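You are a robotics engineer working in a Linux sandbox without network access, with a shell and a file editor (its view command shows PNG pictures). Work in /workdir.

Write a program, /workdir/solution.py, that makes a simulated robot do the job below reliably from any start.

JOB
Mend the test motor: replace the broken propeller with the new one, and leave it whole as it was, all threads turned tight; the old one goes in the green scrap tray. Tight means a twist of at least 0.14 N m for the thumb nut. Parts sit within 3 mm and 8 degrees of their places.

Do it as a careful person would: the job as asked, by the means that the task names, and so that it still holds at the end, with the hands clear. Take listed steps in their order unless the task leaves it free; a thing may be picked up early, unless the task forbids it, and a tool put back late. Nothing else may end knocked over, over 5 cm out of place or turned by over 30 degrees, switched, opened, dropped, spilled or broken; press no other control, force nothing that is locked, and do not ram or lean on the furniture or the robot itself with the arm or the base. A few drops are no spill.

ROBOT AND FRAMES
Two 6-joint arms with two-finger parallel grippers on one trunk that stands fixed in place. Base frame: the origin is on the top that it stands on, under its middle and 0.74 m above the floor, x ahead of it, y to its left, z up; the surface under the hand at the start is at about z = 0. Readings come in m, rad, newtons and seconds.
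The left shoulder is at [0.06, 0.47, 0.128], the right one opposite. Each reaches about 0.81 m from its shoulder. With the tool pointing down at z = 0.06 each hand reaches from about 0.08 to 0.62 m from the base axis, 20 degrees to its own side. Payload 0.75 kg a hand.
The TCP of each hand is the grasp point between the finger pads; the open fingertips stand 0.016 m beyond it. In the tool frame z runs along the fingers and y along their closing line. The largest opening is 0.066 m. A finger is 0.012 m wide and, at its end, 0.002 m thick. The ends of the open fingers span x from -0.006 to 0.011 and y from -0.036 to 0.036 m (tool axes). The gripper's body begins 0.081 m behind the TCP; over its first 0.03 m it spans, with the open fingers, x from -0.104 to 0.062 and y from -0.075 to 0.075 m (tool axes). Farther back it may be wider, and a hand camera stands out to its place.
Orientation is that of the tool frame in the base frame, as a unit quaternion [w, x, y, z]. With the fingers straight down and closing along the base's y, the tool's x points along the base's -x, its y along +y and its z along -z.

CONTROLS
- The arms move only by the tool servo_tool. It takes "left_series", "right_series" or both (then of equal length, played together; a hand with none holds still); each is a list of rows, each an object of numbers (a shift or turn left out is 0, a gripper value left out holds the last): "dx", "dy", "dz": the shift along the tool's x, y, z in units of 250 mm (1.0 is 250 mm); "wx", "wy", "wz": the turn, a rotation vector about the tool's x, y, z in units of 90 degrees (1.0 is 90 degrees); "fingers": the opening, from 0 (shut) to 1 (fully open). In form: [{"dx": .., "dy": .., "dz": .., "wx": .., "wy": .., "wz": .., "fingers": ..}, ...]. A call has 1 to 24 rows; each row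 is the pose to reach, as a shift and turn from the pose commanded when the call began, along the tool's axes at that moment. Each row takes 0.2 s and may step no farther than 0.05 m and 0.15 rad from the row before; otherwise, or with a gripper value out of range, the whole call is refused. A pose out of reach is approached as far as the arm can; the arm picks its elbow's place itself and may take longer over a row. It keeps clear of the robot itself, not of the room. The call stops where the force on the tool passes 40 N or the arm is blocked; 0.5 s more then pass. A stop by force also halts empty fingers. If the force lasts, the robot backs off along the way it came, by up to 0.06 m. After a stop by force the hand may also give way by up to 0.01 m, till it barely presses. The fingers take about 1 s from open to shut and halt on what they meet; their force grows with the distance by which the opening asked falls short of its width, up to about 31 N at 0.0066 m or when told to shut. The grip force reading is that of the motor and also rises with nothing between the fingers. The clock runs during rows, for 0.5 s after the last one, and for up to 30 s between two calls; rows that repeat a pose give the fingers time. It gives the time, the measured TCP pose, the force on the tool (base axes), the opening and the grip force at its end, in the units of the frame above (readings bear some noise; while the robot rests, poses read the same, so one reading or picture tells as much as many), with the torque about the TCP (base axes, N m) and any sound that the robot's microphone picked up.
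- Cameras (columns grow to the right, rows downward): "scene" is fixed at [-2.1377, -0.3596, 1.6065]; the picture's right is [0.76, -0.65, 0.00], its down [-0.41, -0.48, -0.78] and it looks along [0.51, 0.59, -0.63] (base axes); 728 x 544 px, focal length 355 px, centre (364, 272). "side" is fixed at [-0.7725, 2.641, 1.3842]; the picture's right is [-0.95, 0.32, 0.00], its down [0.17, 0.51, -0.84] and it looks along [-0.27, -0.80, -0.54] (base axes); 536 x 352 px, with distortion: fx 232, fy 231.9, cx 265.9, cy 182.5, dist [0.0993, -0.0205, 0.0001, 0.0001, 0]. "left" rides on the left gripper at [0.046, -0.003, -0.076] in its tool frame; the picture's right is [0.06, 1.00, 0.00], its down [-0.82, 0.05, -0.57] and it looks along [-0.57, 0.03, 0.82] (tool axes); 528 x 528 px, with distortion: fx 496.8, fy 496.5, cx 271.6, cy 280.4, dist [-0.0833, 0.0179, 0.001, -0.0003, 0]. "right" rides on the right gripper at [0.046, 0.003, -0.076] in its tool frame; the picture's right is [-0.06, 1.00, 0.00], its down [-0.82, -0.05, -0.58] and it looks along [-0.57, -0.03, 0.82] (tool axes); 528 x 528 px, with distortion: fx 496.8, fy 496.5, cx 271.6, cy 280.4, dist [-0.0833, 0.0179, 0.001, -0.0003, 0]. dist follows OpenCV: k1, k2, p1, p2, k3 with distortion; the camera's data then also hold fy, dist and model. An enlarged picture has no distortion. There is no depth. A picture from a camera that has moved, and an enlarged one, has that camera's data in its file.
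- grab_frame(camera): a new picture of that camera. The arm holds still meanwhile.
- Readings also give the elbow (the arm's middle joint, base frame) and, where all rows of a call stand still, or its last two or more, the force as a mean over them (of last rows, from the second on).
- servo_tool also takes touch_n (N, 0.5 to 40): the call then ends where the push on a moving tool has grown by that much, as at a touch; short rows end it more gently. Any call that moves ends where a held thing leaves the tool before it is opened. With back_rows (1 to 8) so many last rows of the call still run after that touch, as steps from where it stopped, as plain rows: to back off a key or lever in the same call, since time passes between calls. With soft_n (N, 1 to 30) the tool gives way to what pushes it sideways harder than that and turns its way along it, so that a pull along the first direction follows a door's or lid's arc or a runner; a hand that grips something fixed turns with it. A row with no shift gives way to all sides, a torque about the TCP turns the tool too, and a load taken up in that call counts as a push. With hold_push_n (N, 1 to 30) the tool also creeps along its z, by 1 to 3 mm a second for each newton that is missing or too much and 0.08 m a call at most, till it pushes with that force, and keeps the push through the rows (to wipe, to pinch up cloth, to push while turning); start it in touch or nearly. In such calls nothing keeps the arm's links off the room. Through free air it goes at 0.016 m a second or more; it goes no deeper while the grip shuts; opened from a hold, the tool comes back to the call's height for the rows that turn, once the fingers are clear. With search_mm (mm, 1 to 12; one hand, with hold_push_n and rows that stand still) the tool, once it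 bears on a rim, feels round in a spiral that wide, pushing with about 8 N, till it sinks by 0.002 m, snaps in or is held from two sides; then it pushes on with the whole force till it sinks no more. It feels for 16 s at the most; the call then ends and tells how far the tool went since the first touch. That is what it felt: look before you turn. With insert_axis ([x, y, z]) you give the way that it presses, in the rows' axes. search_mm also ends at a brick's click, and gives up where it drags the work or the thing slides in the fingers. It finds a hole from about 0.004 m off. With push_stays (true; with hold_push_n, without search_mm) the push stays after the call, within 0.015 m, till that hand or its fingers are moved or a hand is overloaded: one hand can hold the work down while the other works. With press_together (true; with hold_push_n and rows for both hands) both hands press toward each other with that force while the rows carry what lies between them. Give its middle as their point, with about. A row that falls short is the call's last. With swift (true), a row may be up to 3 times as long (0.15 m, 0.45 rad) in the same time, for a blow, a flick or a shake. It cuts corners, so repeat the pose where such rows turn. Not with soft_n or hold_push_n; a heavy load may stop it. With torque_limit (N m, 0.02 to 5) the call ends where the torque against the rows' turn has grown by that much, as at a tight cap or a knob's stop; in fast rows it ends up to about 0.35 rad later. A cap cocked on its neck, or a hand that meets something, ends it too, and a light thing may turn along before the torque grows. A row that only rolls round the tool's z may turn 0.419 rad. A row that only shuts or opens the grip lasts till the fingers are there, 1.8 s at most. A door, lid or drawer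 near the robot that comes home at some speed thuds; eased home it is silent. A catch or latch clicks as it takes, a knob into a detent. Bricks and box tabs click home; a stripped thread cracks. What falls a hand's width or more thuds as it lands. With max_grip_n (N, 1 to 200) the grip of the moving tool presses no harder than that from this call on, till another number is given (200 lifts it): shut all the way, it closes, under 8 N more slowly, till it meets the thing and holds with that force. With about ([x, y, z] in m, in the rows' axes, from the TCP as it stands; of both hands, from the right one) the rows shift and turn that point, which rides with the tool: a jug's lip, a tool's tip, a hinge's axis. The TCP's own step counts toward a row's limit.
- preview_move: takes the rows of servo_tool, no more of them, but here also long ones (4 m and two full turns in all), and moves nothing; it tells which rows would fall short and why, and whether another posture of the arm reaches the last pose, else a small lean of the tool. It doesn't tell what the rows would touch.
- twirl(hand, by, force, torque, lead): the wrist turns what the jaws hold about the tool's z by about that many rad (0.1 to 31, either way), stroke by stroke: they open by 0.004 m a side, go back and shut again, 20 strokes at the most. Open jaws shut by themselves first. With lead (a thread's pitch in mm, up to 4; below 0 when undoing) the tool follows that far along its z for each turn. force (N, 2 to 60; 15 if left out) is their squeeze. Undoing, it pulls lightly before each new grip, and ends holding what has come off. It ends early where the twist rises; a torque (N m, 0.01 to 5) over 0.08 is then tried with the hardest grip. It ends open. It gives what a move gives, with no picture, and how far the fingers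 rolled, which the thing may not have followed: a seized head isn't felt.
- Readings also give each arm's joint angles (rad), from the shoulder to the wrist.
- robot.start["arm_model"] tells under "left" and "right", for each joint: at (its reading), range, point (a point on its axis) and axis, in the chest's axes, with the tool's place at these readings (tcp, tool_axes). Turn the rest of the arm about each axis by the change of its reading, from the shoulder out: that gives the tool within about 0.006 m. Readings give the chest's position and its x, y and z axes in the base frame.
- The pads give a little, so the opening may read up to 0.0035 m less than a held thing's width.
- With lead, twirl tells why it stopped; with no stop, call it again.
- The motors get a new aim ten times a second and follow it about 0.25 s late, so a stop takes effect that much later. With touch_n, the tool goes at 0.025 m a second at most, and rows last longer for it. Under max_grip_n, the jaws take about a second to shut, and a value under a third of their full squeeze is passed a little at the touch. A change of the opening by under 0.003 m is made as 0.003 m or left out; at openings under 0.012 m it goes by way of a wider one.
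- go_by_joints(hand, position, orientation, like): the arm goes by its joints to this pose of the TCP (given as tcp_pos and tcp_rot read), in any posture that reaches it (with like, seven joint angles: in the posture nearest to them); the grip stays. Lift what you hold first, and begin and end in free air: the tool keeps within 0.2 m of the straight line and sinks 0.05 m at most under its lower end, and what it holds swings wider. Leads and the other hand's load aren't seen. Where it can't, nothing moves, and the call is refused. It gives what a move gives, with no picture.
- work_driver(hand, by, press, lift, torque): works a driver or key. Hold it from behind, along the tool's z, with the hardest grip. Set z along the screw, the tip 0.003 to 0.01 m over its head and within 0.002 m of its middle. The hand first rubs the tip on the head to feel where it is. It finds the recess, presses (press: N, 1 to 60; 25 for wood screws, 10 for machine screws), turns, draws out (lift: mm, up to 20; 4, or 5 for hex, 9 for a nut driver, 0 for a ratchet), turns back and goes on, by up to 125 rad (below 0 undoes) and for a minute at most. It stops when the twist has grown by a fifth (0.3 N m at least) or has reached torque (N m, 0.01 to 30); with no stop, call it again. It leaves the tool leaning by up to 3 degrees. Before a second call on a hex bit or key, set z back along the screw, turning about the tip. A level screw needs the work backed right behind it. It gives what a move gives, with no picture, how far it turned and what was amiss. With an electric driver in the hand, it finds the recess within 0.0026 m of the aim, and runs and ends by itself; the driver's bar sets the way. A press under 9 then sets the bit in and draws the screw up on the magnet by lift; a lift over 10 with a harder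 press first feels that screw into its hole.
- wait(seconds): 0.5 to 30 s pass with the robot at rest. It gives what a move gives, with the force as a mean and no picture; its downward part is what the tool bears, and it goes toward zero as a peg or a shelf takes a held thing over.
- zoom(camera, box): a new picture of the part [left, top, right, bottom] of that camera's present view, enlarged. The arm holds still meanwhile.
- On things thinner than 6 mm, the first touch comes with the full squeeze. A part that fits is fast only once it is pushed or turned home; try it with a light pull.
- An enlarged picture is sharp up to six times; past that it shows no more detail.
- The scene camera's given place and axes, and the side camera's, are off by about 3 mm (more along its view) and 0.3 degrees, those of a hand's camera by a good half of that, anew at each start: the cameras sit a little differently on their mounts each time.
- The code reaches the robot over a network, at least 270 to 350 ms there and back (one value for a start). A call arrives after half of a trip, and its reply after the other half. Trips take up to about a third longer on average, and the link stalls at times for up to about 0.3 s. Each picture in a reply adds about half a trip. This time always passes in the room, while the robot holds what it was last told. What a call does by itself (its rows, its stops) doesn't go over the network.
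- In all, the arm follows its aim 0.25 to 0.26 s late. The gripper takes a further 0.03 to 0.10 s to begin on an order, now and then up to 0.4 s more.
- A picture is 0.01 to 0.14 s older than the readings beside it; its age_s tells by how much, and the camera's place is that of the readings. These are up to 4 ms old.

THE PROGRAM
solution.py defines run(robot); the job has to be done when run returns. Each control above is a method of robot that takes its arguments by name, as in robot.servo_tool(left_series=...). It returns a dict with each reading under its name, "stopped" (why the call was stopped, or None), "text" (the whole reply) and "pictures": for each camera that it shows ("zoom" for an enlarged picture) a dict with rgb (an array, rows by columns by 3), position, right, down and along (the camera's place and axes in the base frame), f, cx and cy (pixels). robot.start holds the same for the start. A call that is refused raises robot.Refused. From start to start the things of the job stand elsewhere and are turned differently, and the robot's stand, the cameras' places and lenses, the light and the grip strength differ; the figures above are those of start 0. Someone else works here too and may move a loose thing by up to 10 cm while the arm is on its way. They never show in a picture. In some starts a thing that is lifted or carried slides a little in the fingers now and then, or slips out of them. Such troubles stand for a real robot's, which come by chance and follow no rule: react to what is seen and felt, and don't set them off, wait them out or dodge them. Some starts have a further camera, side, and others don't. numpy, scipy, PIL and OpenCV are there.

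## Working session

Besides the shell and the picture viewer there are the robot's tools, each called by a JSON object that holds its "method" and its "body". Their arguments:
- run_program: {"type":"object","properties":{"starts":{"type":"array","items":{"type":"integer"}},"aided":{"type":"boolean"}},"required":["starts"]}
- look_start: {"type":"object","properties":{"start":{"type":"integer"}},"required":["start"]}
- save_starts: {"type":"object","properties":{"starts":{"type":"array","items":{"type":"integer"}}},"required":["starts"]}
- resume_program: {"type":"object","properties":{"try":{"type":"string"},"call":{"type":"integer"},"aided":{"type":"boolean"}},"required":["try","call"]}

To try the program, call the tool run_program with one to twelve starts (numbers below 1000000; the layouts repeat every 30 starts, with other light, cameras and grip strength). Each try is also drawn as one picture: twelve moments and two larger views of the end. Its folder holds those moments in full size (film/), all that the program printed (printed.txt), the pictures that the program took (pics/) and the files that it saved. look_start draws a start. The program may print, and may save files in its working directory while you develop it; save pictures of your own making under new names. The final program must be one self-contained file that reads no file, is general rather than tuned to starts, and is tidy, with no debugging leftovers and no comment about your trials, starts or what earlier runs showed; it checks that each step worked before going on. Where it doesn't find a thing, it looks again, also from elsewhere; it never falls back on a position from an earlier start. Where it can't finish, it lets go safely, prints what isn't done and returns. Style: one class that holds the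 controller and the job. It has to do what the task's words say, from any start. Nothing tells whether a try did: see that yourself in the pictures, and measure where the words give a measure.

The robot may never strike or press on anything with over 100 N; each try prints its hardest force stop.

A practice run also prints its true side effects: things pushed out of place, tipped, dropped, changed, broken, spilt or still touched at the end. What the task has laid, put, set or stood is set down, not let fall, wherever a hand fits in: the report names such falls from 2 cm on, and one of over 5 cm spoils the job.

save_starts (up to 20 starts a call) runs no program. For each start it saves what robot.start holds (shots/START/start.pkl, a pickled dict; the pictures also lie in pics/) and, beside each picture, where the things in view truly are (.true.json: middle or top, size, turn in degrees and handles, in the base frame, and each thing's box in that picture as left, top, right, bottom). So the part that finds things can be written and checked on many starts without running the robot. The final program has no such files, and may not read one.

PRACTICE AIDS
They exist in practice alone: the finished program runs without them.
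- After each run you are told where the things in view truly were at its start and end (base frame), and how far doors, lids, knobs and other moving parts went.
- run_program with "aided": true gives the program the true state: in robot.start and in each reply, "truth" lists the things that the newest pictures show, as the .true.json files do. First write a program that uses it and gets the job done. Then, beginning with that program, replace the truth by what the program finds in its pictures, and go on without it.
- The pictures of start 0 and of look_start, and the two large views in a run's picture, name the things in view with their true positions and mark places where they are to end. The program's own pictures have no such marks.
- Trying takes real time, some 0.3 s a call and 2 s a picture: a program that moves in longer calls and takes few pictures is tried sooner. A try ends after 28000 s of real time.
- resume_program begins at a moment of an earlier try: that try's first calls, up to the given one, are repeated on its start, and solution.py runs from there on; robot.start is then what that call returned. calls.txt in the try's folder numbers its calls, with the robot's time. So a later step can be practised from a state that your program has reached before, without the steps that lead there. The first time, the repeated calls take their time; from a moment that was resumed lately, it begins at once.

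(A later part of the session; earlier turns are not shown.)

{"method": "run_program", "body": {"starts": [123,124,125,126,127,128,129,130,132,133]}}

```text
start 123: the program ran to its end; ended at 610 s after 267 calls; force stops 0; side effects: none; picture: runs/065_start123/film.png
truly, at the start (base frame, m): new propeller middle [0.19, -0.296, 0.03], turned 18.0 degrees; spinner cone middle [0.34, -0.09, 0.154], turned -90.0 degrees; broken propeller middle [0.34, -0.083, 0.119], turned -90.0 degrees; scrap top [0.3, 0.14, 0.004], turned -90.0 degrees; radio bay middle [0.37, 0.52, 0.041], turned -90.0 degrees; leaflet middle [0.584, 0.52, 0.133], turned -90.0 degrees; radio receiver middle [0.39, 0.31, 0.01], turned -93.0 degrees; peg block middle [0.19, -0.296, 0.016], turned 18.0 degrees; clamp bar middle [0.21, 0.44, 0.022], turned -90.0 degrees; receiver pack middle [0.27, 0.31, 0.015], turned -86.0 degrees; small parts board middle [0.21, 0.522, 0.012], turned -90.0 degrees; motor test stand middle [0.34, -0.09, 0.079], turned -90.0 degrees; leaflet middle [0.557, -0.093, 0.133], turned -89.0 degrees; standard servo middle [0.41, 0.735, 0.022], turned -88.0 degrees; standard servo middle [0.32, 0.735, 0.022], turned -93.0 degrees; standard servo middle [0.23, 0.735, 0.022], turned -86.0 degrees
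truly, at the end (base frame, m): new propeller middle [0.34, -0.091, 0.119], turned -91.0 degrees; spinner cone middle [0.341, -0.091, 0.154], turned -90.0 degrees; broken propeller middle [0.295, 0.139, 0.01], turned 0.0 degrees; scrap top [0.3, 0.14, 0.004], turned -90.0 degrees; receiver pack middle [0.27, 0.31, 0.015], turned -86.0 degrees; peg block middle [0.189, -0.297, 0.016], turned 18.0 degrees; clamp bar middle [0.21, 0.44, 0.022], turned -90.0 degrees; motor test stand middle [0.341, -0.091, 0.079], turned -91.0 degrees; radio receiver middle [0.39, 0.31, 0.01], turned -93.0 degrees; small parts board middle [0.21, 0.522, 0.012], turned -90.0 degrees; green scrap tray middle [0.3, 0.14, 0.018], turned -90.0 degrees; radio bay middle [0.37, 0.52, 0.041], turned -90.0 degrees; leaflet middle [0.557, -0.093, 0.133], turned -89.0 degrees; leaflet middle [0.584, 0.52, 0.133], turned -90.0 degrees
Trouble: the broken propeller has been moved.
The motor is mended.

start 124: the program ran to its end; ended at 604 s after 280 calls; force stops 0; side effects: none; picture: runs/065_start124/film.png
truly, at the start (base frame, m): drive plate middle [0.39, -0.04, 0.111], turned -90.0 degrees; new propeller middle [0.436, -0.25, 0.03], turned -17.0 degrees; spinner cone middle [0.39, -0.04, 0.154], turned -90.0 degrees; broken propeller middle [0.39, -0.033, 0.119], turned -90.0 degrees; scrap top [0.35, 0.19, 0.004], turned -90.0 degrees; green scrap tray middle [0.35, 0.19, 0.018], turned -90.0 degrees; motor test stand middle [0.39, -0.04, 0.079], turned -90.0 degrees; receiver pack middle [0.32, 0.36, 0.015], turned -86.0 degrees; peg block middle [0.436, -0.25, 0.016], turned -17.0 degrees; radio receiver middle [0.44, 0.36, 0.01], turned -93.0 degrees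; leaflet middle [0.636, 0.028, 0.133], turned -91.0 degrees
truly, at the end (base frame, m): new propeller middle [0.39, -0.041, 0.119], turned -90.0 degrees; spinner cone middle [0.39, -0.04, 0.154], turned -89.0 degrees; broken propeller middle [0.341, 0.191, 0.01], turned 0.0 degrees; scrap top [0.35, 0.19, 0.004], turned -90.0 degrees; receiver pack middle [0.32, 0.36, 0.015], turned -86.0 degrees; peg block middle [0.436, -0.251, 0.016], turned -17.0 degrees; clamp bar middle [0.26, 0.49, 0.022], turned -90.0 degrees; green scrap tray middle [0.35, 0.19, 0.018], turned -90.0 degrees; motor test stand middle [0.39, -0.04, 0.079], turned -90.0 degrees; radio receiver middle [0.44, 0.36, 0.01], turned -93.0 degrees; small parts board middle [0.26, 0.573, 0.012], turned -90.0 degrees; radio bay middle [0.42, 0.57, 0.041], turned -90.0 degrees
The motor is mended.

start 125: the program ran to its end; ended at 596 s after 263 calls; force stops 0; side effects: none; picture: runs/065_start125/film.png
truly, at the start (base frame, m): drive plate middle [0.39, -0.04, 0.111], turned -90.0 degrees; new propeller middle [0.253, -0.251, 0.03], turned -2.0 degrees; spinner cone middle [0.39, -0.04, 0.154], turned -90.0 degrees; broken propeller middle [0.39, -0.033, 0.119], turned -90.0 degrees; scrap top [0.35, 0.19, 0.004], turned -90.0 degrees; motor test stand middle [0.39, -0.04, 0.079], turned -90.0 degrees; peg block middle [0.253, -0.251, 0.016], turned -2.0 degrees; green scrap tray middle [0.35, 0.19, 0.018], turned -90.0 degrees; leaflet middle [0.614, -0.017, 0.133], turned -88.0 degrees; receiver pack middle [0.32, 0.36, 0.015], turned -86.0 degrees; radio receiver middle [0.44, 0.36, 0.01], turned -93.0 degrees
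truly, at the end (base frame, m): drive plate middle [0.39, -0.04, 0.111], turned -90.0 degrees; new propeller middle [0.39, -0.04, 0.119], turned -90.0 degrees; spinner cone middle [0.39, -0.04, 0.154], turned -89.0 degrees; broken propeller middle [0.346, 0.19, 0.01], turned 0.0 degrees; scrap top [0.35, 0.19, 0.004], turned -90.0 degrees; peg block middle [0.252, -0.252, 0.016], turned -2.0 degrees; receiver pack middle [0.32, 0.36, 0.015], turned -86.0 degrees; clamp bar middle [0.26, 0.49, 0.022], turned -90.0 degrees; green scrap tray middle [0.35, 0.19, 0.018], turned -90.0 degrees; motor test stand middle [0.39, -0.04, 0.079], turned -90.0 degrees; receiver crystal middle [0.26, 0.542, 0.02], turned -90.0 degrees; radio receiver middle [0.44, 0.36, 0.01], turned -93.0 degrees; servo arm middle [0.26, 0.585, 0.025], turned -90.0 degrees; small parts board middle [0.26, 0.572, 0.012], turned -90.0 degrees; radio bay middle [0.42, 0.57, 0.041], turned -90.0 degrees; leaflet middle [0.614, -0.017, 0.133], turned -88.0 degrees
The motor is mended.

start 126: the program ran to its end; ended at 633 s after 297 calls; force stops 0; side effects: none; picture: runs/065_start126/film.png
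truly, at the start (base frame, m): new propeller middle [0.3, -0.197, 0.03], turned 10.0 degrees; spinner cone middle [0.39, -0.04, 0.154], turned -90.0 degrees; broken propeller middle [0.39, -0.033, 0.119], turned -90.0 degrees; scrap top [0.35, 0.19, 0.004], turned -90.0 degrees; peg block middle [0.3, -0.197, 0.016], turned 10.0 degrees; motor test stand middle [0.39, -0.04, 0.079], turned -90.0 degrees; green scrap tray middle [0.35, 0.19, 0.018], turned -90.0 degrees; receiver pack middle [0.32, 0.36, 0.015], turned -86.0 degrees; leaflet middle [0.635, -0.051, 0.133], turned -92.0 degrees; radio receiver middle [0.44, 0.36, 0.01], turned -93.0 degrees
truly, at the end (base frame, m): new propeller middle [0.39, -0.04, 0.119], turned -89.0 degrees; spinner cone middle [0.39, -0.04, 0.154], turned -89.0 degrees; broken propeller middle [0.344, 0.188, 0.01], turned 1.0 degrees; scrap top [0.35, 0.19, 0.004], turned -90.0 degrees; peg block middle [0.3, -0.198, 0.016], turned 11.0 degrees; receiver pack middle [0.32, 0.36, 0.015], turned -86.0 degrees; clamp bar middle [0.26, 0.49, 0.022], turned -90.0 degrees; motor test stand middle [0.39, -0.04, 0.079], turned -90.0 degrees; green scrap tray middle [0.35, 0.19, 0.018], turned -90.0 degrees; radio receiver middle [0.44, 0.36, 0.01], turned -93.0 degrees; small parts board middle [0.26, 0.572, 0.012], turned -90.0 degrees; radio bay middle [0.42, 0.57, 0.041], turned -90.0 degrees; leaflet middle [0.635, -0.051, 0.133], turned -92.0 degrees
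Trouble: the washer is not where it was.
The motor is mended.

start 127: the program ran to its end; ended at 595 s after 269 calls; force stops 0; side effects: none; picture: runs/065_start127/film.png
truly, at the start (base frame, m): drive plate middle [0.39, -0.04, 0.111], turned -90.0 degrees; new propeller middle [0.322, -0.276, 0.03], turned 24.0 degrees; spinner cone middle [0.39, -0.04, 0.154], turned -90.0 degrees; broken propeller middle [0.39, -0.033, 0.119], turned -90.0 degrees; scrap top [0.35, 0.19, 0.004], turned -90.0 degrees; peg block middle [0.322, -0.276, 0.016], turned 24.0 degrees; motor test stand middle [0.39, -0.04, 0.079], turned -90.0 degrees; green scrap tray middle [0.35, 0.19, 0.018], turned -90.0 degrees; leaflet middle [0.622, -0.068, 0.133], turned -94.0 degrees; receiver pack middle [0.32, 0.36, 0.015], turned -86.0 degrees
truly, at the end (base frame, m): new propeller middle [0.391, -0.041, 0.119], turned -92.0 degrees; spinner cone middle [0.391, -0.041, 0.154], turned -90.0 degrees; broken propeller middle [0.348, 0.191, 0.01], turned 0.0 degrees; scrap top [0.35, 0.19, 0.004], turned -90.0 degrees; peg block middle [0.321, -0.277, 0.016], turned 24.0 degrees; receiver pack middle [0.32, 0.36, 0.015], turned -86.0 degrees; clamp bar middle [0.26, 0.49, 0.022], turned -90.0 degrees; green scrap tray middle [0.35, 0.19, 0.018], turned -90.0 degrees; motor test stand middle [0.391, -0.041, 0.079], turned -91.0 degrees; small parts board middle [0.26, 0.573, 0.012], turned -90.0 degrees; radio bay middle [0.42, 0.57, 0.041], turned -90.0 degrees; leaflet middle [0.622, -0.068, 0.133], turned -94.0 degrees
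The motor is mended.

start 128: the program ran to its end; ended at 581 s after 254 calls; force stops 0; side effects: none; picture: runs/065_start128/film.png
truly, at the start (base frame, m): drive plate middle [0.39, -0.09, 0.111], turned -90.0 degrees; new propeller middle [0.239, -0.251, 0.03], turned -28.0 degrees; spinner cone middle [0.39, -0.09, 0.154], turned -90.0 degrees; broken propeller middle [0.39, -0.083, 0.119], turned -90.0 degrees; scrap top [0.35, 0.14, 0.004], turned -90.0 degrees; peg block middle [0.239, -0.251, 0.016], turned -28.0 degrees; green scrap tray middle [0.35, 0.14, 0.018], turned -90.0 degrees; motor test stand middle [0.39, -0.09, 0.079], turned -90.0 degrees; leaflet middle [0.605, -0.153, 0.133], turned -92.0 degrees
truly, at the end (base frame, m): new propeller middle [0.39, -0.09, 0.119], turned -90.0 degrees; spinner cone middle [0.39, -0.09, 0.154], turned -89.0 degrees; broken propeller middle [0.348, 0.141, 0.01], turned 0.0 degrees; scrap top [0.35, 0.14, 0.004], turned -90.0 degrees; peg block middle [0.238, -0.252, 0.016], turned -28.0 degrees; receiver pack middle [0.32, 0.31, 0.015], turned -86.0 degrees; motor test stand middle [0.39, -0.09, 0.079], turned -90.0 degrees; small parts board middle [0.26, 0.523, 0.012], turned -90.0 degrees; green scrap tray middle [0.35, 0.14, 0.018], turned -90.0 degrees; leaflet middle [0.605, -0.153, 0.133], turned -92.0 degrees; radio bay middle [0.42, 0.52, 0.041], turned -90.0 degrees
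The motor is mended.

start 129: the program ran to its end; ended at 622 s after 275 calls; force stops 0; side effects: none; picture: runs/065_start129/film.png
truly, at the start (base frame, m): drive plate middle [0.39, -0.04, 0.111], turned -90.0 degrees; new propeller middle [0.34, -0.258, 0.03], turned 3.0 degrees; spinner cone middle [0.39, -0.04, 0.154], turned -90.0 degrees; broken propeller middle [0.39, -0.033, 0.119], turned -90.0 degrees; scrap top [0.35, 0.19, 0.004], turned -90.0 degrees; peg block middle [0.34, -0.258, 0.016], turned 3.0 degrees; green scrap tray middle [0.35, 0.19, 0.018], turned -90.0 degrees; motor test stand middle [0.39, -0.04, 0.079], turned -90.0 degrees; receiver pack middle [0.32, 0.36, 0.015], turned -86.0 degrees; leaflet middle [0.611, -0.052, 0.133], turned -90.0 degrees; radio receiver middle [0.44, 0.36, 0.01], turned -93.0 degrees
truly, at the end (base frame, m): new propeller middle [0.39, -0.04, 0.119], turned -89.0 degrees; spinner cone middle [0.39, -0.04, 0.154], turned -89.0 degrees; broken propeller middle [0.343, 0.189, 0.01], turned 0.0 degrees; scrap top [0.35, 0.19, 0.004], turned -90.0 degrees; peg block middle [0.339, -0.259, 0.016], turned 3.0 degrees; receiver pack middle [0.32, 0.36, 0.015], turned -86.0 degrees; green scrap tray middle [0.35, 0.19, 0.018], turned -90.0 degrees; motor test stand middle [0.39, -0.04, 0.079], turned -90.0 degrees; small parts board middle [0.26, 0.572, 0.012], turned -90.0 degrees; radio bay middle [0.42, 0.57, 0.041], turned -90.0 degrees; leaflet middle [0.611, -0.052, 0.133], turned -90.0 degrees
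The motor is mended.

start 130: the program ran to its end; ended at 561 s after 264 calls; force stops 0; side effects: none; picture: runs/065_start130/film.png
truly, at the start (base frame, m): drive plate middle [0.39, -0.04, 0.111], turned -90.0 degrees; new propeller middle [0.374, -0.3, 0.03], turned 7.0 degrees; spinner cone middle [0.39, -0.04, 0.154], turned -90.0 degrees; broken propeller middle [0.39, -0.033, 0.119], turned -90.0 degrees; scrap top [0.35, 0.19, 0.004], turned -90.0 degrees; motor test stand middle [0.39, -0.04, 0.079], turned -90.0 degrees; green scrap tray middle [0.35, 0.19, 0.018], turned -90.0 degrees; peg block middle [0.374, -0.3, 0.016], turned 7.0 degrees; leaflet middle [0.624, -0.029, 0.133], turned -89.0 degrees; receiver pack middle [0.32, 0.36, 0.015], turned -86.0 degrees
truly, at the end (base frame, m): new propeller middle [0.39, -0.04, 0.119], turned -91.0 degrees; spinner cone middle [0.39, -0.04, 0.154], turned -89.0 degrees; broken propeller middle [0.343, 0.188, 0.01], turned 0.0 degrees; scrap top [0.35, 0.19, 0.004], turned -90.0 degrees; peg block middle [0.373, -0.301, 0.016], turned 7.0 degrees; receiver pack middle [0.32, 0.36, 0.015], turned -86.0 degrees; green scrap tray middle [0.35, 0.19, 0.018], turned -90.0 degrees; motor test stand middle [0.39, -0.04, 0.079], turned -90.0 degrees; small parts board middle [0.26, 0.573, 0.012], turned -90.0 degrees; radio bay middle [0.42, 0.57, 0.041], turned -90.0 degrees; leaflet middle [0.624, -0.029, 0.133], turned -89.0 degrees
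The motor is mended.

start 132: the program ran to its end; ended at 579 s after 260 calls; force stops 0; side effects: none; picture: runs/065_start132/film.png
truly, at the start (base frame, m): drive plate middle [0.39, -0.04, 0.111], turned -90.0 degrees; new propeller middle [0.276, -0.222, 0.03], turned -13.0 degrees; spinner cone middle [0.39, -0.04, 0.154], turned -90.0 degrees; broken propeller middle [0.39, -0.033, 0.119], turned -90.0 degrees; scrap top [0.35, 0.19, 0.004], turned -90.0 degrees; peg block middle [0.276, -0.222, 0.016], turned -13.0 degrees; motor test stand middle [0.39, -0.04, 0.079], turned -90.0 degrees; green scrap tray middle [0.35, 0.19, 0.018], turned -90.0 degrees; leaflet middle [0.607, -0.117, 0.133], turned -85.0 degrees; receiver pack middle [0.32, 0.36, 0.015], turned -86.0 degrees; radio receiver middle [0.44, 0.36, 0.01], turned -93.0 degrees
truly, at the end (base frame, m): new propeller middle [0.39, -0.04, 0.119], turned -89.0 degrees; spinner cone middle [0.39, -0.04, 0.154], turned -85.0 degrees; broken propeller middle [0.344, 0.189, 0.01], turned 0.0 degrees; scrap top [0.35, 0.19, 0.004], turned -90.0 degrees; peg block middle [0.275, -0.222, 0.016], turned -13.0 degrees; receiver pack middle [0.32, 0.36, 0.015], turned -86.0 degrees; clamp bar middle [0.26, 0.49, 0.022], turned -90.0 degrees; green scrap tray middle [0.35, 0.19, 0.018], turned -90.0 degrees; motor test stand middle [0.39, -0.04, 0.079], turned -90.0 degrees; radio receiver middle [0.44, 0.36, 0.01], turned -93.0 degrees; small parts board middle [0.26, 0.573, 0.012], turned -90.0 degrees; leaflet middle [0.607, -0.117, 0.133], turned -85.0 degrees; radio bay middle [0.42, 0.57, 0.041], turned -90.0 degrees
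The motor is mended.

start 133: the program ran to its end; ended at 659 s after 295 calls; force stops 0; side effects: none; picture: runs/065_start133/film.png
truly, at the start (base frame, m): drive plate middle [0.39, -0.04, 0.111], turned -90.0 degrees; new propeller middle [0.336, -0.294, 0.03], turned -22.0 degrees; spinner cone middle [0.39, -0.04, 0.154], turned -90.0 degrees; broken propeller middle [0.39, -0.033, 0.119], turned -90.0 degrees; scrap top [0.35, 0.19, 0.004], turned -90.0 degrees; peg block middle [0.336, -0.294, 0.016], turned -22.0 degrees; motor test stand middle [0.39, -0.04, 0.079], turned -90.0 degrees; green scrap tray middle [0.35, 0.19, 0.018], turned -90.0 degrees; leaflet middle [0.601, -0.15, 0.133], turned -83.0 degrees; receiver pack middle [0.32, 0.36, 0.015], turned -86.0 degrees; radio receiver middle [0.44, 0.36, 0.01], turned -93.0 degrees
truly, at the end (base frame, m): new propeller middle [0.39, -0.04, 0.119], turned -90.0 degrees; spinner cone middle [0.39, -0.04, 0.154], turned -126.0 degrees; broken propeller middle [0.342, 0.19, 0.01], turned 0.0 degrees; scrap top [0.35, 0.19, 0.004], turned -90.0 degrees; peg block middle [0.335, -0.295, 0.016], turned -22.0 degrees; receiver pack middle [0.32, 0.36, 0.015], turned -86.0 degrees; clamp bar middle [0.26, 0.49, 0.022], turned -90.0 degrees; green scrap tray middle [0.35, 0.19, 0.018], turned -90.0 degrees; motor test stand middle [0.39, -0.04, 0.079], turned -90.0 degrees; radio receiver middle [0.44, 0.36, 0.01], turned -93.0 degrees; small parts board middle [0.26, 0.573, 0.012], turned -90.0 degrees; leaflet middle [0.601, -0.15, 0.133], turned -83.0 degrees; radio bay middle [0.42, 0.57, 0.041], turned -90.0 degrees
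Trouble: the right hand was stopped on its way (stopped in row 5 (right hand): the held thing left the tool; the commanded pose is now the measured one).
Trouble: the washer did not come off.
The motor is mended.
```

```bash
cd /workdir; sed -n 1,60p solution.py; grep -n "def " solution.py | sed -n 1,200p
```

```text
"""Replace the broken propeller of the test motor.

The stack on the shaft is, from below: drive plate, propeller, washer, thumb
nut, spinner cone. The right hand takes it apart and builds it up again; the
left hand carries the old propeller to the scrap tray.

The arms' readings are off by millimetres and degrees, so every fine step is
guided by the hand's camera: an edge model of the test stand gives the hand's
true pose, and edge models of the parts give their places on the bench and in
the fingers. A pose is a pair (position, rotation matrix). Positions are in the
base frame, anchored at the stand.
"""
import cv2
import numpy as np
from scipy.spatial.transform import Rotation

UP = np.array([0.0, 0.0, 1.0])
DOWN = np.diag([-1.0, 1.0, -1.0])           # fingers down, closing along y
OTHER = {"right": "left", "left": "right"}
SIDE = {"right": 1, "left": -1}             # the left arm is the mirror image of the right one
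HOME = {"right": np.array([0.28, -0.25, 0.25]), "left": np.array([0.22, 0.32, 0.27])}
MEET = np.array([0.28, 0, 0.31])            # where one hand passes a part to the other
JOINTS = [0, 1, 3, 4, 5, 6]                 # the six live joints of the readings
PLAY = np.array([4.5, 9, 7, 1.5, 2, 5]) * 1e-3   # rad by which friction makes a joint trail
UPPER_ARM, WALL = 0.3, 0.55                 # a wall runs this far to the right of the test stand
SWING = 1.31                                # a shoulder turned farther inward brings the arm to the mast
ELBOW = 0.33                                # a straighter elbow makes the hand's height unsteady
WRIST, REACH = 0.2, 0.62                    # from the wrist to the TCP, and at the most to the shoulder
AHEAD = np.array([0.39, -0.04, 0])          # where the search for the test stand begins
FULL_GAP = 0.066
TIP = 0.016                                 # fingertips beyond the TCP

# The camera on the right hand (the left one is its mirror image) and the
# outline of the open fingers, in the tool frame.
CAMERA_AT = np.array([0.0464, 0.0028, -0.0755])
CAMERA_AXES = np.array([[-0.0598, 0.9982, 0.0], [-0.8167, -0.0489, -0.575], [-0.5739, -0.0344, 0.8182]])
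FINGER_LINES = np.array([
    [8.5, -32.8, 16, -2.0, -32.8, 16], [-1.4, -33, 16, -7.7, -33, -20], [8.65, -35, 16, 11.1, -50, -4],
    [8.5, 32.5, 16, -2.0, 32.5, 16], [-2.1, 33, 16, -7.8, 33, -20], [8.65, 35, 16, 10.95, 50, -4],
]).reshape(6, 2, 3) * 1e-3

# The stand, about the foot of its shaft: (half x, half y, bottom, top, bevel).
BASE = (0.0552, 0.0703, 0.0017, 0.018, 0.0025)
FLANGE = (0.028, 0.028, 0.0603, 0.0639, 0.0008)
BELL_R, BELL_LOW, BELL_HIGH = 0.021, 0.0722, 0.096
PLATE_R, PLATE_LOW, PLATE_HIGH = 0.0211, 0.108, 0.113
SHAFT_R, SHAFT_TOP = 0.004, 0.157
CONE_SEAT, CONE_BORE = 0.129, 0.0195        # the cone's bore begins this far above its foot
CONE_MOUTH = 0.0175                         # the radius of its hollow
CONE_Z = np.array([0, 6, 11, 17, 23, 29, 35, 40, 45, 48, 51]) * 1e-3
CONE_R = np.array([21, 21.05, 21, 20.7, 19.9, 18.2, 15.8, 13.3, 10, 7.3, 3.8]) * 1e-3

GREY, PLAIN, ORANGE, RED, BLUE, YELLOW = range(6)   # channels for edges; PLAIN is grey without light lettering
DISC = cv2.getStructuringElement(cv2.MORPH_ELLIPSE, (11, 11))

# The parts. A part's frame stands in the middle of its foot; a propeller's blades lie along its x.
RADIUS = {"cone": 0.021, "nut": 0.0132, "washer": 0.0129, "old": 0.0119, "new": 0.0119}
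HEIGHT = {"cone": 0.052, "nut": 0.012, "washer": 0.007, "old": 0.012, "new": 0.012}
SEAT = {"cone": CONE_SEAT, "nut": 0.132, "washer": 0.125, "old": PLATE_HIGH, "new": PLATE_HIGH}
CHANNEL = {"cone": RED, "nut": YELLOW, "washer": BLUE, "old": ORANGE, "new": ORANGE}
97:def turn(vector):
101:def turn_of(matrix):
105:def unit(v):
109:def square_up(matrix):
114:def upright(yaw):
119:def yaw_of(hand, axes):
124:def raised(pose, by):
128:def chain(a, b):
132:def invert(a):
136:def turned_over(name, pose):
140:def on_its_side(pose):
144:def drawn_back(pose, by):
148:def nudge(pose, step, pivot):
154:def gap_between(a, b):
159:def ring(radius, z, n=24):
164:def corners(hx, hy, low, high):
171:    def __init__(self, robot):
204:    def forward(self, hand, q):
218:    def inverse(self, hand, pose, q, swing=np.pi / 2, elbow=0.1):
234:    def read_joints(self, hand):
237:    def read_pose(self, hand):
241:    def joints(self, hand):
244:    def gap(self, hand):
247:    def error_basis(self, hand, q):
250:    def corrected(self, hand, pose, q):
254:    def pose(self, hand):
257:    def pose_doubt(self, hand):
262:    def learn_error(self, hand, read, true):
271:    def joints_for(self, hand, pose, q):
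279:    def reaches(self, hand, pose, slack=1e-4):
289:    def call(self, name, **arguments):
296:    def row(pose):
300:    def follow(self, hand, path, gap=None, **options):
314:    def line(self, hand, poses, speed):
329:    def move(self, hand, *poses, speed=0.14, gap=None):
341:    def highest(self, hand, place, axes):
349:    def rise(self, hand):
356:    def retire(self, hand):
360:    def travel(self, hand, goal, gap=None):
365:    def fly(self, hand, goal, gap=None):
378:    def bend(self, hand, step):
383:    def settle(self, hand, pose, sideways=0.001, upward=0.0015, lean=0.035, tries=8):
405:    def shift(self, hand, steps, **options):
417:    def set_gap(self, hand, gap, **options):
425:    def camera_pose(picture):
429:    def look(self, hand):
437:    def prepare(self, view, hand):
454:    def project(view, camera, points):
465:    def on_level(view, pixels, z):
474:    def paint(self, mask, view, camera, points, value, grow):
481:    def hand_cover(self, view, grow=5):
496:    def edge(points, along, rising, channel, layer):
502:    def arc(self, eye, radius, z, rising, channel, layer, far=False, share=0.85, count=16):
510:    def flanks(self, eye, radii, heights, sign, channel, layer, count=20):
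524:    def find_edges(self, view, camera, edges, cover, reach):
550:    def fit(self, view, camera, model, pivot, spread, reaches, slack=0.4):
563:            def misses(trial):
575:    def calibrate_mount(self, view):
592:    def slab_edges(self, hand, eye, slab, sign, layer, count):
613:    def stand_model(self, view, camera):
634:    def stand_hulls(self):
645:    def fit_stand(self, view, camera, spread, reaches):
649:    def search_stand(self, view, camera):
660:    def seen_from_stand(self, view):
664:    def accept(self, view, camera):
681:    def track(self, view):
690:    def find_stand(self, view):
705:    def colour(rgb, name):
719:    def blobs(mask, least):
726:    def hulls(name):
735:    def part_edges(self, name, eye):
766:    def rate_part(self, view, name, pose, doubt, cover=None):
780:    def fit_part(self, view, name, pose, doubt, cover=None, share=0.6):
785:    def fit_grip(self, view):
804:    def plan(self, view, z, cover=None):
817:    def map_bench(self, view):
828:    def guesses(self, view, name, level):
852:    def ways_to_lie(name, seat):
863:    def sample(self, view, points):
868:    def shows_its_back(self, view, name, pose):
882:    def find_part(self, view, name, near):
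901:    def find_blades(self, view, name):
916:    def find_box(cells, seen, size):
929:    def find_tray(self, view):
942:    def obstacles(self, free=0):
958:    def opening(name):
961:    def room(self, points, pose, name):
970:    def cramp(self, hand, seat, firm, loose):
979:    def above(self, hand, seat):
985:    def free_place(self, hand):
1007:    def view_of(self, hand, place, height=0.2):
1022:    def sight(self, hand, name, place):
1036:    def seek(self, first, name):
1055:    def seat_of(name, pose):
1063:    def grasps(self, name, pose, style):
1077:    def styles(self, name, pose):
1087:    def grasp_for(self, hand, name, pose):
1106:    def holds(self, hand, name):
1111:    def take(self, hand, name, grasp, pose):
1121:    def let_go(self, hand, gap):
1125:    def pick(self, hand, name):
1157:    def reach_down(self, hand, name, pose, grasp, style):
1159:        def aim_at(seen):
1179:    def go_astride(self, hand, name, grasp):
1193:    def push_over(self, hand):
1200:    def beside_meet(hand):
1203:    def hand_over(self, giver):
1235:    def find_offered(self, hand, name, guess):
1247:    def fetch(self, wanted, name):
1264:    def set_down(self, hand, pose, gap):
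1280:    def park(self, hand):
1304:    def locate_tray(self):
1315:    def lay_in_tray(self):
1332:    def is_in_tray(self):
1341:    def watch(self):
1348:    def on_axis(self, name, z):
1352:    def foot(self):
1355:    def face_stand(self, gap=None):
1365:    def locate_stand(self, near):
1373:    def seen_on_shaft(self, view, name):
1386:    def askew_cone(self, view):
1395:    def gauge_blades(self, view):
1405:    def inspect(self, name):
1418:    def close_in(self, name, pose):
1433:    def draw_off(self, name):
1443:    def stroke(self, to, gap, step=0.41, **options):
1454:    def new_grip(self, angle, foot):
1465:    def is_free(self):
1474:    def unscrew(self, foot):
1485:    def screw_on(self, foot):
1494:    def tighten(self):
1502:    def swing_blades(self):
1516:    def realign(self, nut):
1530:    def hold_above(self, name, aim):
1536:    def over_shaft(self, name, aim):
1545:    def wiggle(self, centre, radius, push, count):
1554:    def slide_down(self, name, aim, depth):
1570:    def thread_on(self, name):
1582:    def push_home(self):
1598:    def survey(self):
1608:    def anchor_left(self):
1618:    def take_off(self, name, pose):
1627:    def strip(self, name, again):
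1637:    def scrap(self, name, again):
1646:    def build(self, name, again):
1672:    def regain(self):
1684:    def attempt(self, step, name):
1696:    def unload(self, hand):
1706:    def withdraw(self):
1715:    def work(self):
1733:def run(robot):
```

```bash
cd /workdir; cut -c1-220 runs/065_start133/calls.txt | tail -30; echo; cut -c1-220 runs/065_start130/calls.txt | tail -22
```

```text
266 596.0 s servo_tool
267 596.4 s grab_frame
268 600.3 s servo_tool
269 600.7 s grab_frame
270 604.7 s servo_tool
271 605.2 s grab_frame
272 606.8 s servo_tool
273 609.0 s servo_tool
274 610.7 s servo_tool
275 614.9 s servo_tool
276 615.2 s grab_frame
277 617.6 s servo_tool
278 618.0 s grab_frame
279 619.5 s servo_tool
280 622.6 s servo_tool
281 628.4 s servo_tool
282 632.6 s servo_tool
283 636.7 s servo_tool
284 638.4 s servo_tool
285 640.2 s servo_tool
286 640.6 s grab_frame
287 642.1 s servo_tool
288 643.8 s servo_tool
289 648.5 s servo_tool
290 650.9 s servo_tool
291 652.2 s servo_tool
292 654.0 s servo_tool
293 654.4 s grab_frame
294 656.0 s servo_tool
295 659.2 s servo_tool

243 517.5 s servo_tool
244 519.1 s servo_tool
245 522.9 s servo_tool
246 523.1 s grab_frame
247 525.5 s servo_tool
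248 525.8 s grab_frame
249 527.2 s servo_tool
250 530.1 s servo_tool
251 535.8 s servo_tool
252 539.8 s servo_tool
253 541.4 s servo_tool
254 543.1 s servo_tool
255 543.4 s grab_frame
256 544.8 s servo_tool
257 546.6 s servo_tool
258 551.1 s servo_tool
259 552.9 s servo_tool
260 554.2 s servo_tool
261 555.9 s servo_tool
262 556.2 s grab_frame
263 557.7 s servo_tool
264 560.9 s servo_tool
```

View /workdir/runs/065_start133/film.png

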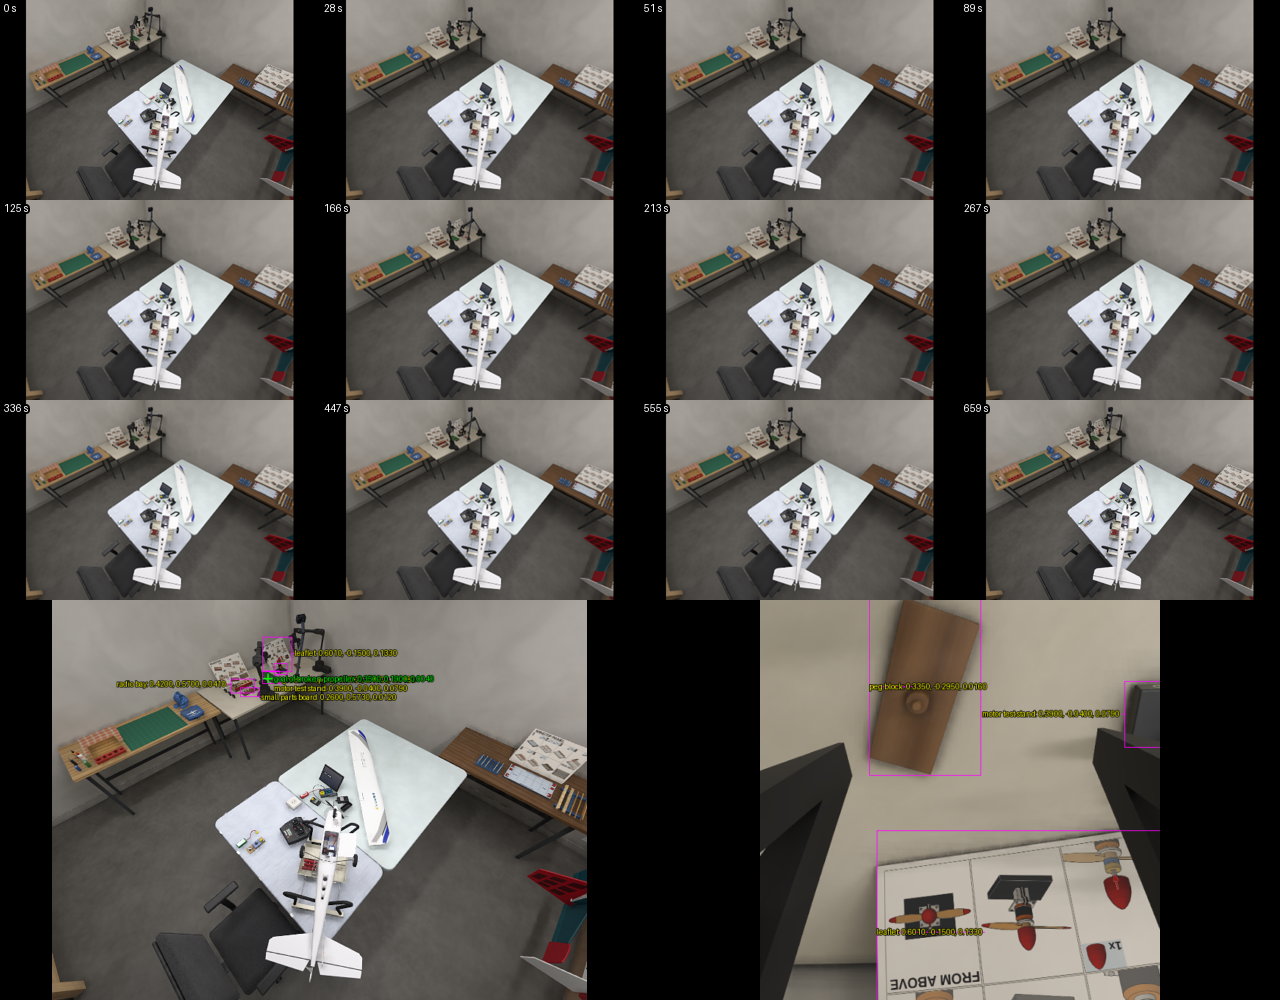

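```bash
cd /workdir; sed -n 60,96p solution.py; sed -n 1050,1160p solution.py
```

```text
CHANNEL = {"cone": RED, "nut": YELLOW, "washer": BLUE, "old": ORANGE, "new": ORANGE}
TITLE = {"cone": "spinner cone", "nut": "thumb nut", "washer": "washer",
         "old": "broken propeller", "new": "new propeller"}
PROPELLERS, RINGS = ("old", "new"), ("nut", "washer")
TWIN = {"old": "new", "new": "old"}
# A part on its side: its tilt, and the point to grip it at, along its axis and over the bench.
LYING = {"cone": (2.06, 0.01, 0.026), "nut": (1.57, 0.0075, 0.0132), "washer": (1.57, 0.0035, 0.0129),
         "old": (1.57, 0.006, 0.0119), "new": (1.57, 0.006, 0.0119)}
BORE_R, BLADE, NECK, NECK_R = 0.0044, 0.115, 0.003, 0.0085
BLADE_ROOT = np.array([                     # along a blade: radius, half width, height of the upper edge
    [16, 23, 30, 37, 44, 51, 58, 65],
    [7, 8.2, 9.3, 10, 10.5, 11, 11.3, 11.1],
    [10.3, 10.4, 10.4, 9.8, 9.1, 8.3, 7.9, 7.7],
]) * 1e-3
PEG_LEVEL = 0.024                           # the new propeller's foot on its block
UNKNOWN = 0.036                             # the height that is assumed for things on the bench
BEHIND, FARTHEST = 0.12, 0.15               # the foot of a leaning leaflet is between these, behind the shaft
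LEAFLET = np.array([[0.7 * z, y, z] for y in np.arange(-0.3, 0.33, 0.02) for z in np.arange(0, 0.27, 0.02)])
TRAY = np.array([0.28, 0.11, 0.035])

GRIP = (np.array([0.0025, 0, 0.0182]), DOWN)    # a part in the fingers: the tips end just above its foot
NUT_GRIP = (np.array([0, 0, 0.0195]), DOWN)     # the nut on the axis that the wrist rolls about
# A propeller by the edges of a blade, where the other hand has the hub. The fingers close along the blade's pitch.
BLADE_GRIP = (np.array([-0.05, 0.0015, 0.011]), DOWN @ Rotation.from_rotvec([0.31, 0, 0]).as_matrix())
LEANS = (0, -0.3, 0.3, -0.6, 0.6)           # rad by which the hand may lean to get at a part
SHOVE = (np.array([0, 0.034, -0.018]), np.eye(3))   # the hand's way for pushing over a part that stands on edge
CARRY, CLEAR = 0.22, 0.184                  # TCP heights for carrying: as wished, and the least over the shaft
AIMS = np.array([[-0.6, 0], [-2.2, 0], [0.3, 1.5], [0.3, -1.5]]) * 1e-3     # where a bore is tried on the shaft's tip
PITCH, THREAD = 0.00125, 0.008              # of the nut: its lead, and its way from loose to home
TWIST = 0.2                                 # N m with which the nut is tightened
SWEEP = 2.8                                 # the wrist rolls this far to either side

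# The map of the bench: the x and y of its cells.
CELL = 0.0015
BENCH = np.stack(np.meshgrid(np.arange(-0.02, 0.62, CELL), np.arange(-0.62, 0.5, CELL), indexing="ij"), -1)


                        self.place[name] = self.seat_of(name, pose)[0]
                        return pose
        raise RuntimeError(f"the {TITLE[name]} is nowhere to be seen")

    @staticmethod
    def seat_of(name, pose):
        """The upright frame on what bears a part, at the place where it is gripped, whichever way it lies."""
        axis = pose[1][:, 2]
        if not on_its_side(pose):
            return pose if axis[2] > 0 else turned_over(name, pose)
        heading = pose[1][:, 0] if name in PROPELLERS else axis
        return pose[0] + LYING[name][1] * axis - LYING[name][2] * UP, turn(UP * np.arctan2(heading[1], heading[0]))

    def grasps(self, name, pose, style):
        """The hand's poses round a part in one style.

        A style is a lean about the closing line, a roll, a place along a blade, and whether the part is pushed over.
        """
        lean, roll, along, shove = style
        place, axes = raised(self.seat_of(name, pose), (LYING[name][2] - 0.008) * on_its_side(pose))
        yaws = [90, -90] if shove and name in RINGS else [0, 180]
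        if name not in PROPELLERS and not on_its_side(pose):
            yaws = [0, 30, -30, 60, -60, 90, -90, 135, 180, 225]
        frames = [axes @ turn(UP * yaw) for yaw in np.radians(yaws)]
        return [chain((place + along * frame[:, 0], frame @ turn([roll, lean, 0])),
                      invert((GRIP[0] - [0.01 * lean, 0, 0], DOWN))) for frame in frames]

    def styles(self, name, pose):
        """The styles in which a part may be taken, the best first; a hub that the fingers keep missing is left out."""
        rolls = (0, -0.35, 0.35) if name == "cone" and on_its_side(pose) else (0,)
        grips = [(lean, roll, 0, False) for lean in LEANS for roll in rolls]
        shoves = [(lean, 0, 0, True) for lean in LEANS if on_its_side(pose) and name != "cone"]
        if name not in PROPELLERS:
            return grips + shoves
        blades = [(lean, 0, along, False) for lean in LEANS for along in (0.045, -0.045, 0.07, -0.07, 0.09, -0.09)]
        return blades if self.misses % 3 == 2 else (shoves or grips) + blades

    def grasp_for(self, hand, name, pose):
        """The hand's pose for taking a part, and its style: as upright as the firm things allow, with the most room."""
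        seat = self.seat_of(name, pose)[0]
        firm, loose = self.obstacles(seat[0] - self.stand[0] + RADIUS[name])
        if (np.abs((seat - self.stand) @ self.heading)[:2] < BASE[:2]).all():
            firm = firm[np.abs(firm[:, 2] - BASE[3]) > 1e-4]
        others = loose[np.hypot(*(loose - seat)[:, :2].T) > 2.4 * RADIUS[name]]
        for style in self.styles(name, pose):
            grasps = self.grasps(name, pose, style)
            if len(grasps) > 2:                 # after a miss, the fingers come from another side
                grasps = grasps[self.misses * 5 % 7:] + grasps[:self.misses * 5 % 7]
                grasps.sort(key=lambda grasp: -min(self.room(np.vstack([firm, others]), grasp, name), 0.008))
            for grasp in grasps:
                way = [grasp, drawn_back(grasp, 0.1 * any(style[:2]))] + [chain(grasp, SHOVE)] * style[3]
                things = np.vstack([firm, others]) if style[3] and name in PROPELLERS else firm
                if all(self.room(things, each, name) > 0 and self.reaches(hand, each) for each in way):
                    return grasp, style
        return None

    def holds(self, hand, name):
        """Whether the fingers are as far apart as that part is wide; a blade may be thin."""
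        width = 2 * RADIUS[name]
        return (0.001 if name in PROPELLERS else width - 0.005) < self.gap(hand) < width + 0.003

    def take(self, hand, name, grasp, pose):
        """Shut the fingers, which stand at the grasp, on a part at this pose; they set it square between them."""
        self.set_gap(hand, 0, max_grip_n=200)
        if not self.holds(hand, name):
            self.misses += 1
            raise RuntimeError(f"the fingers missed the {TITLE[name]}")
        place, axes = chain(invert(grasp), pose)
        self.held[hand], self.grip[hand] = name, (place, turn([0, np.arctan2(axes[0, 2], axes[2, 2]), 0]))
        self.misses = 0

    def let_go(self, hand, gap):
        self.set_gap(hand, gap)
        self.held[hand] = None

    def pick(self, hand, name):
        """Find a loose part and take it up, with the other hand where this one cannot get at it."""
        for hand in (hand, OTHER[hand]):
            pose = self.seek(hand, name)
            grasp, style = self.grasp_for(hand, name, pose) or (None, None)
            if grasp:
                break
        else:
            self.misses += 1
            raise RuntimeError(f"no hand can get at the {TITLE[name]}")
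        slanted, hover = any(style[:2]), max(HEIGHT[name] + 0.008, 0.036)
        self.travel(hand, drawn_back(grasp, 0.1 if slanted else hover), gap=self.opening(name))
        try:
            if slanted:
                self.move(hand, drawn_back(grasp, hover), speed=0.06)
            if style[3]:
                self.go_astride(hand, name, grasp)
                self.push_over(hand)
            elif style[2]:
                self.go_astride(hand, name, grasp)
                self.take(hand, name, grasp, self.seat_of(name, pose))
            else:
                self.reach_down(hand, name, pose, grasp, style)
            self.move(hand, drawn_back(self.pose(hand), 0.03), speed=0.04)
        finally:
            if slanted:
                self.move(hand, drawn_back(grasp, 0.1), speed=0.06)
        place, axes = self.seat_of(name, pose)
        reach = [BLADE + 0.015 if name in PROPELLERS else 2.4 * RADIUS[name], 2.4 * RADIUS[name]]
        if place[2] < 0.012:
            self.taken &= ~(np.abs((BENCH - place[:2]) @ axes[:2, :2]) < reach).all(2)

    def reach_down(self, hand, name, pose, grasp, style):
        """From just above a part, go down round it, looking twice, and take it."""
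        def aim_at(seen):
            if not seen:
```

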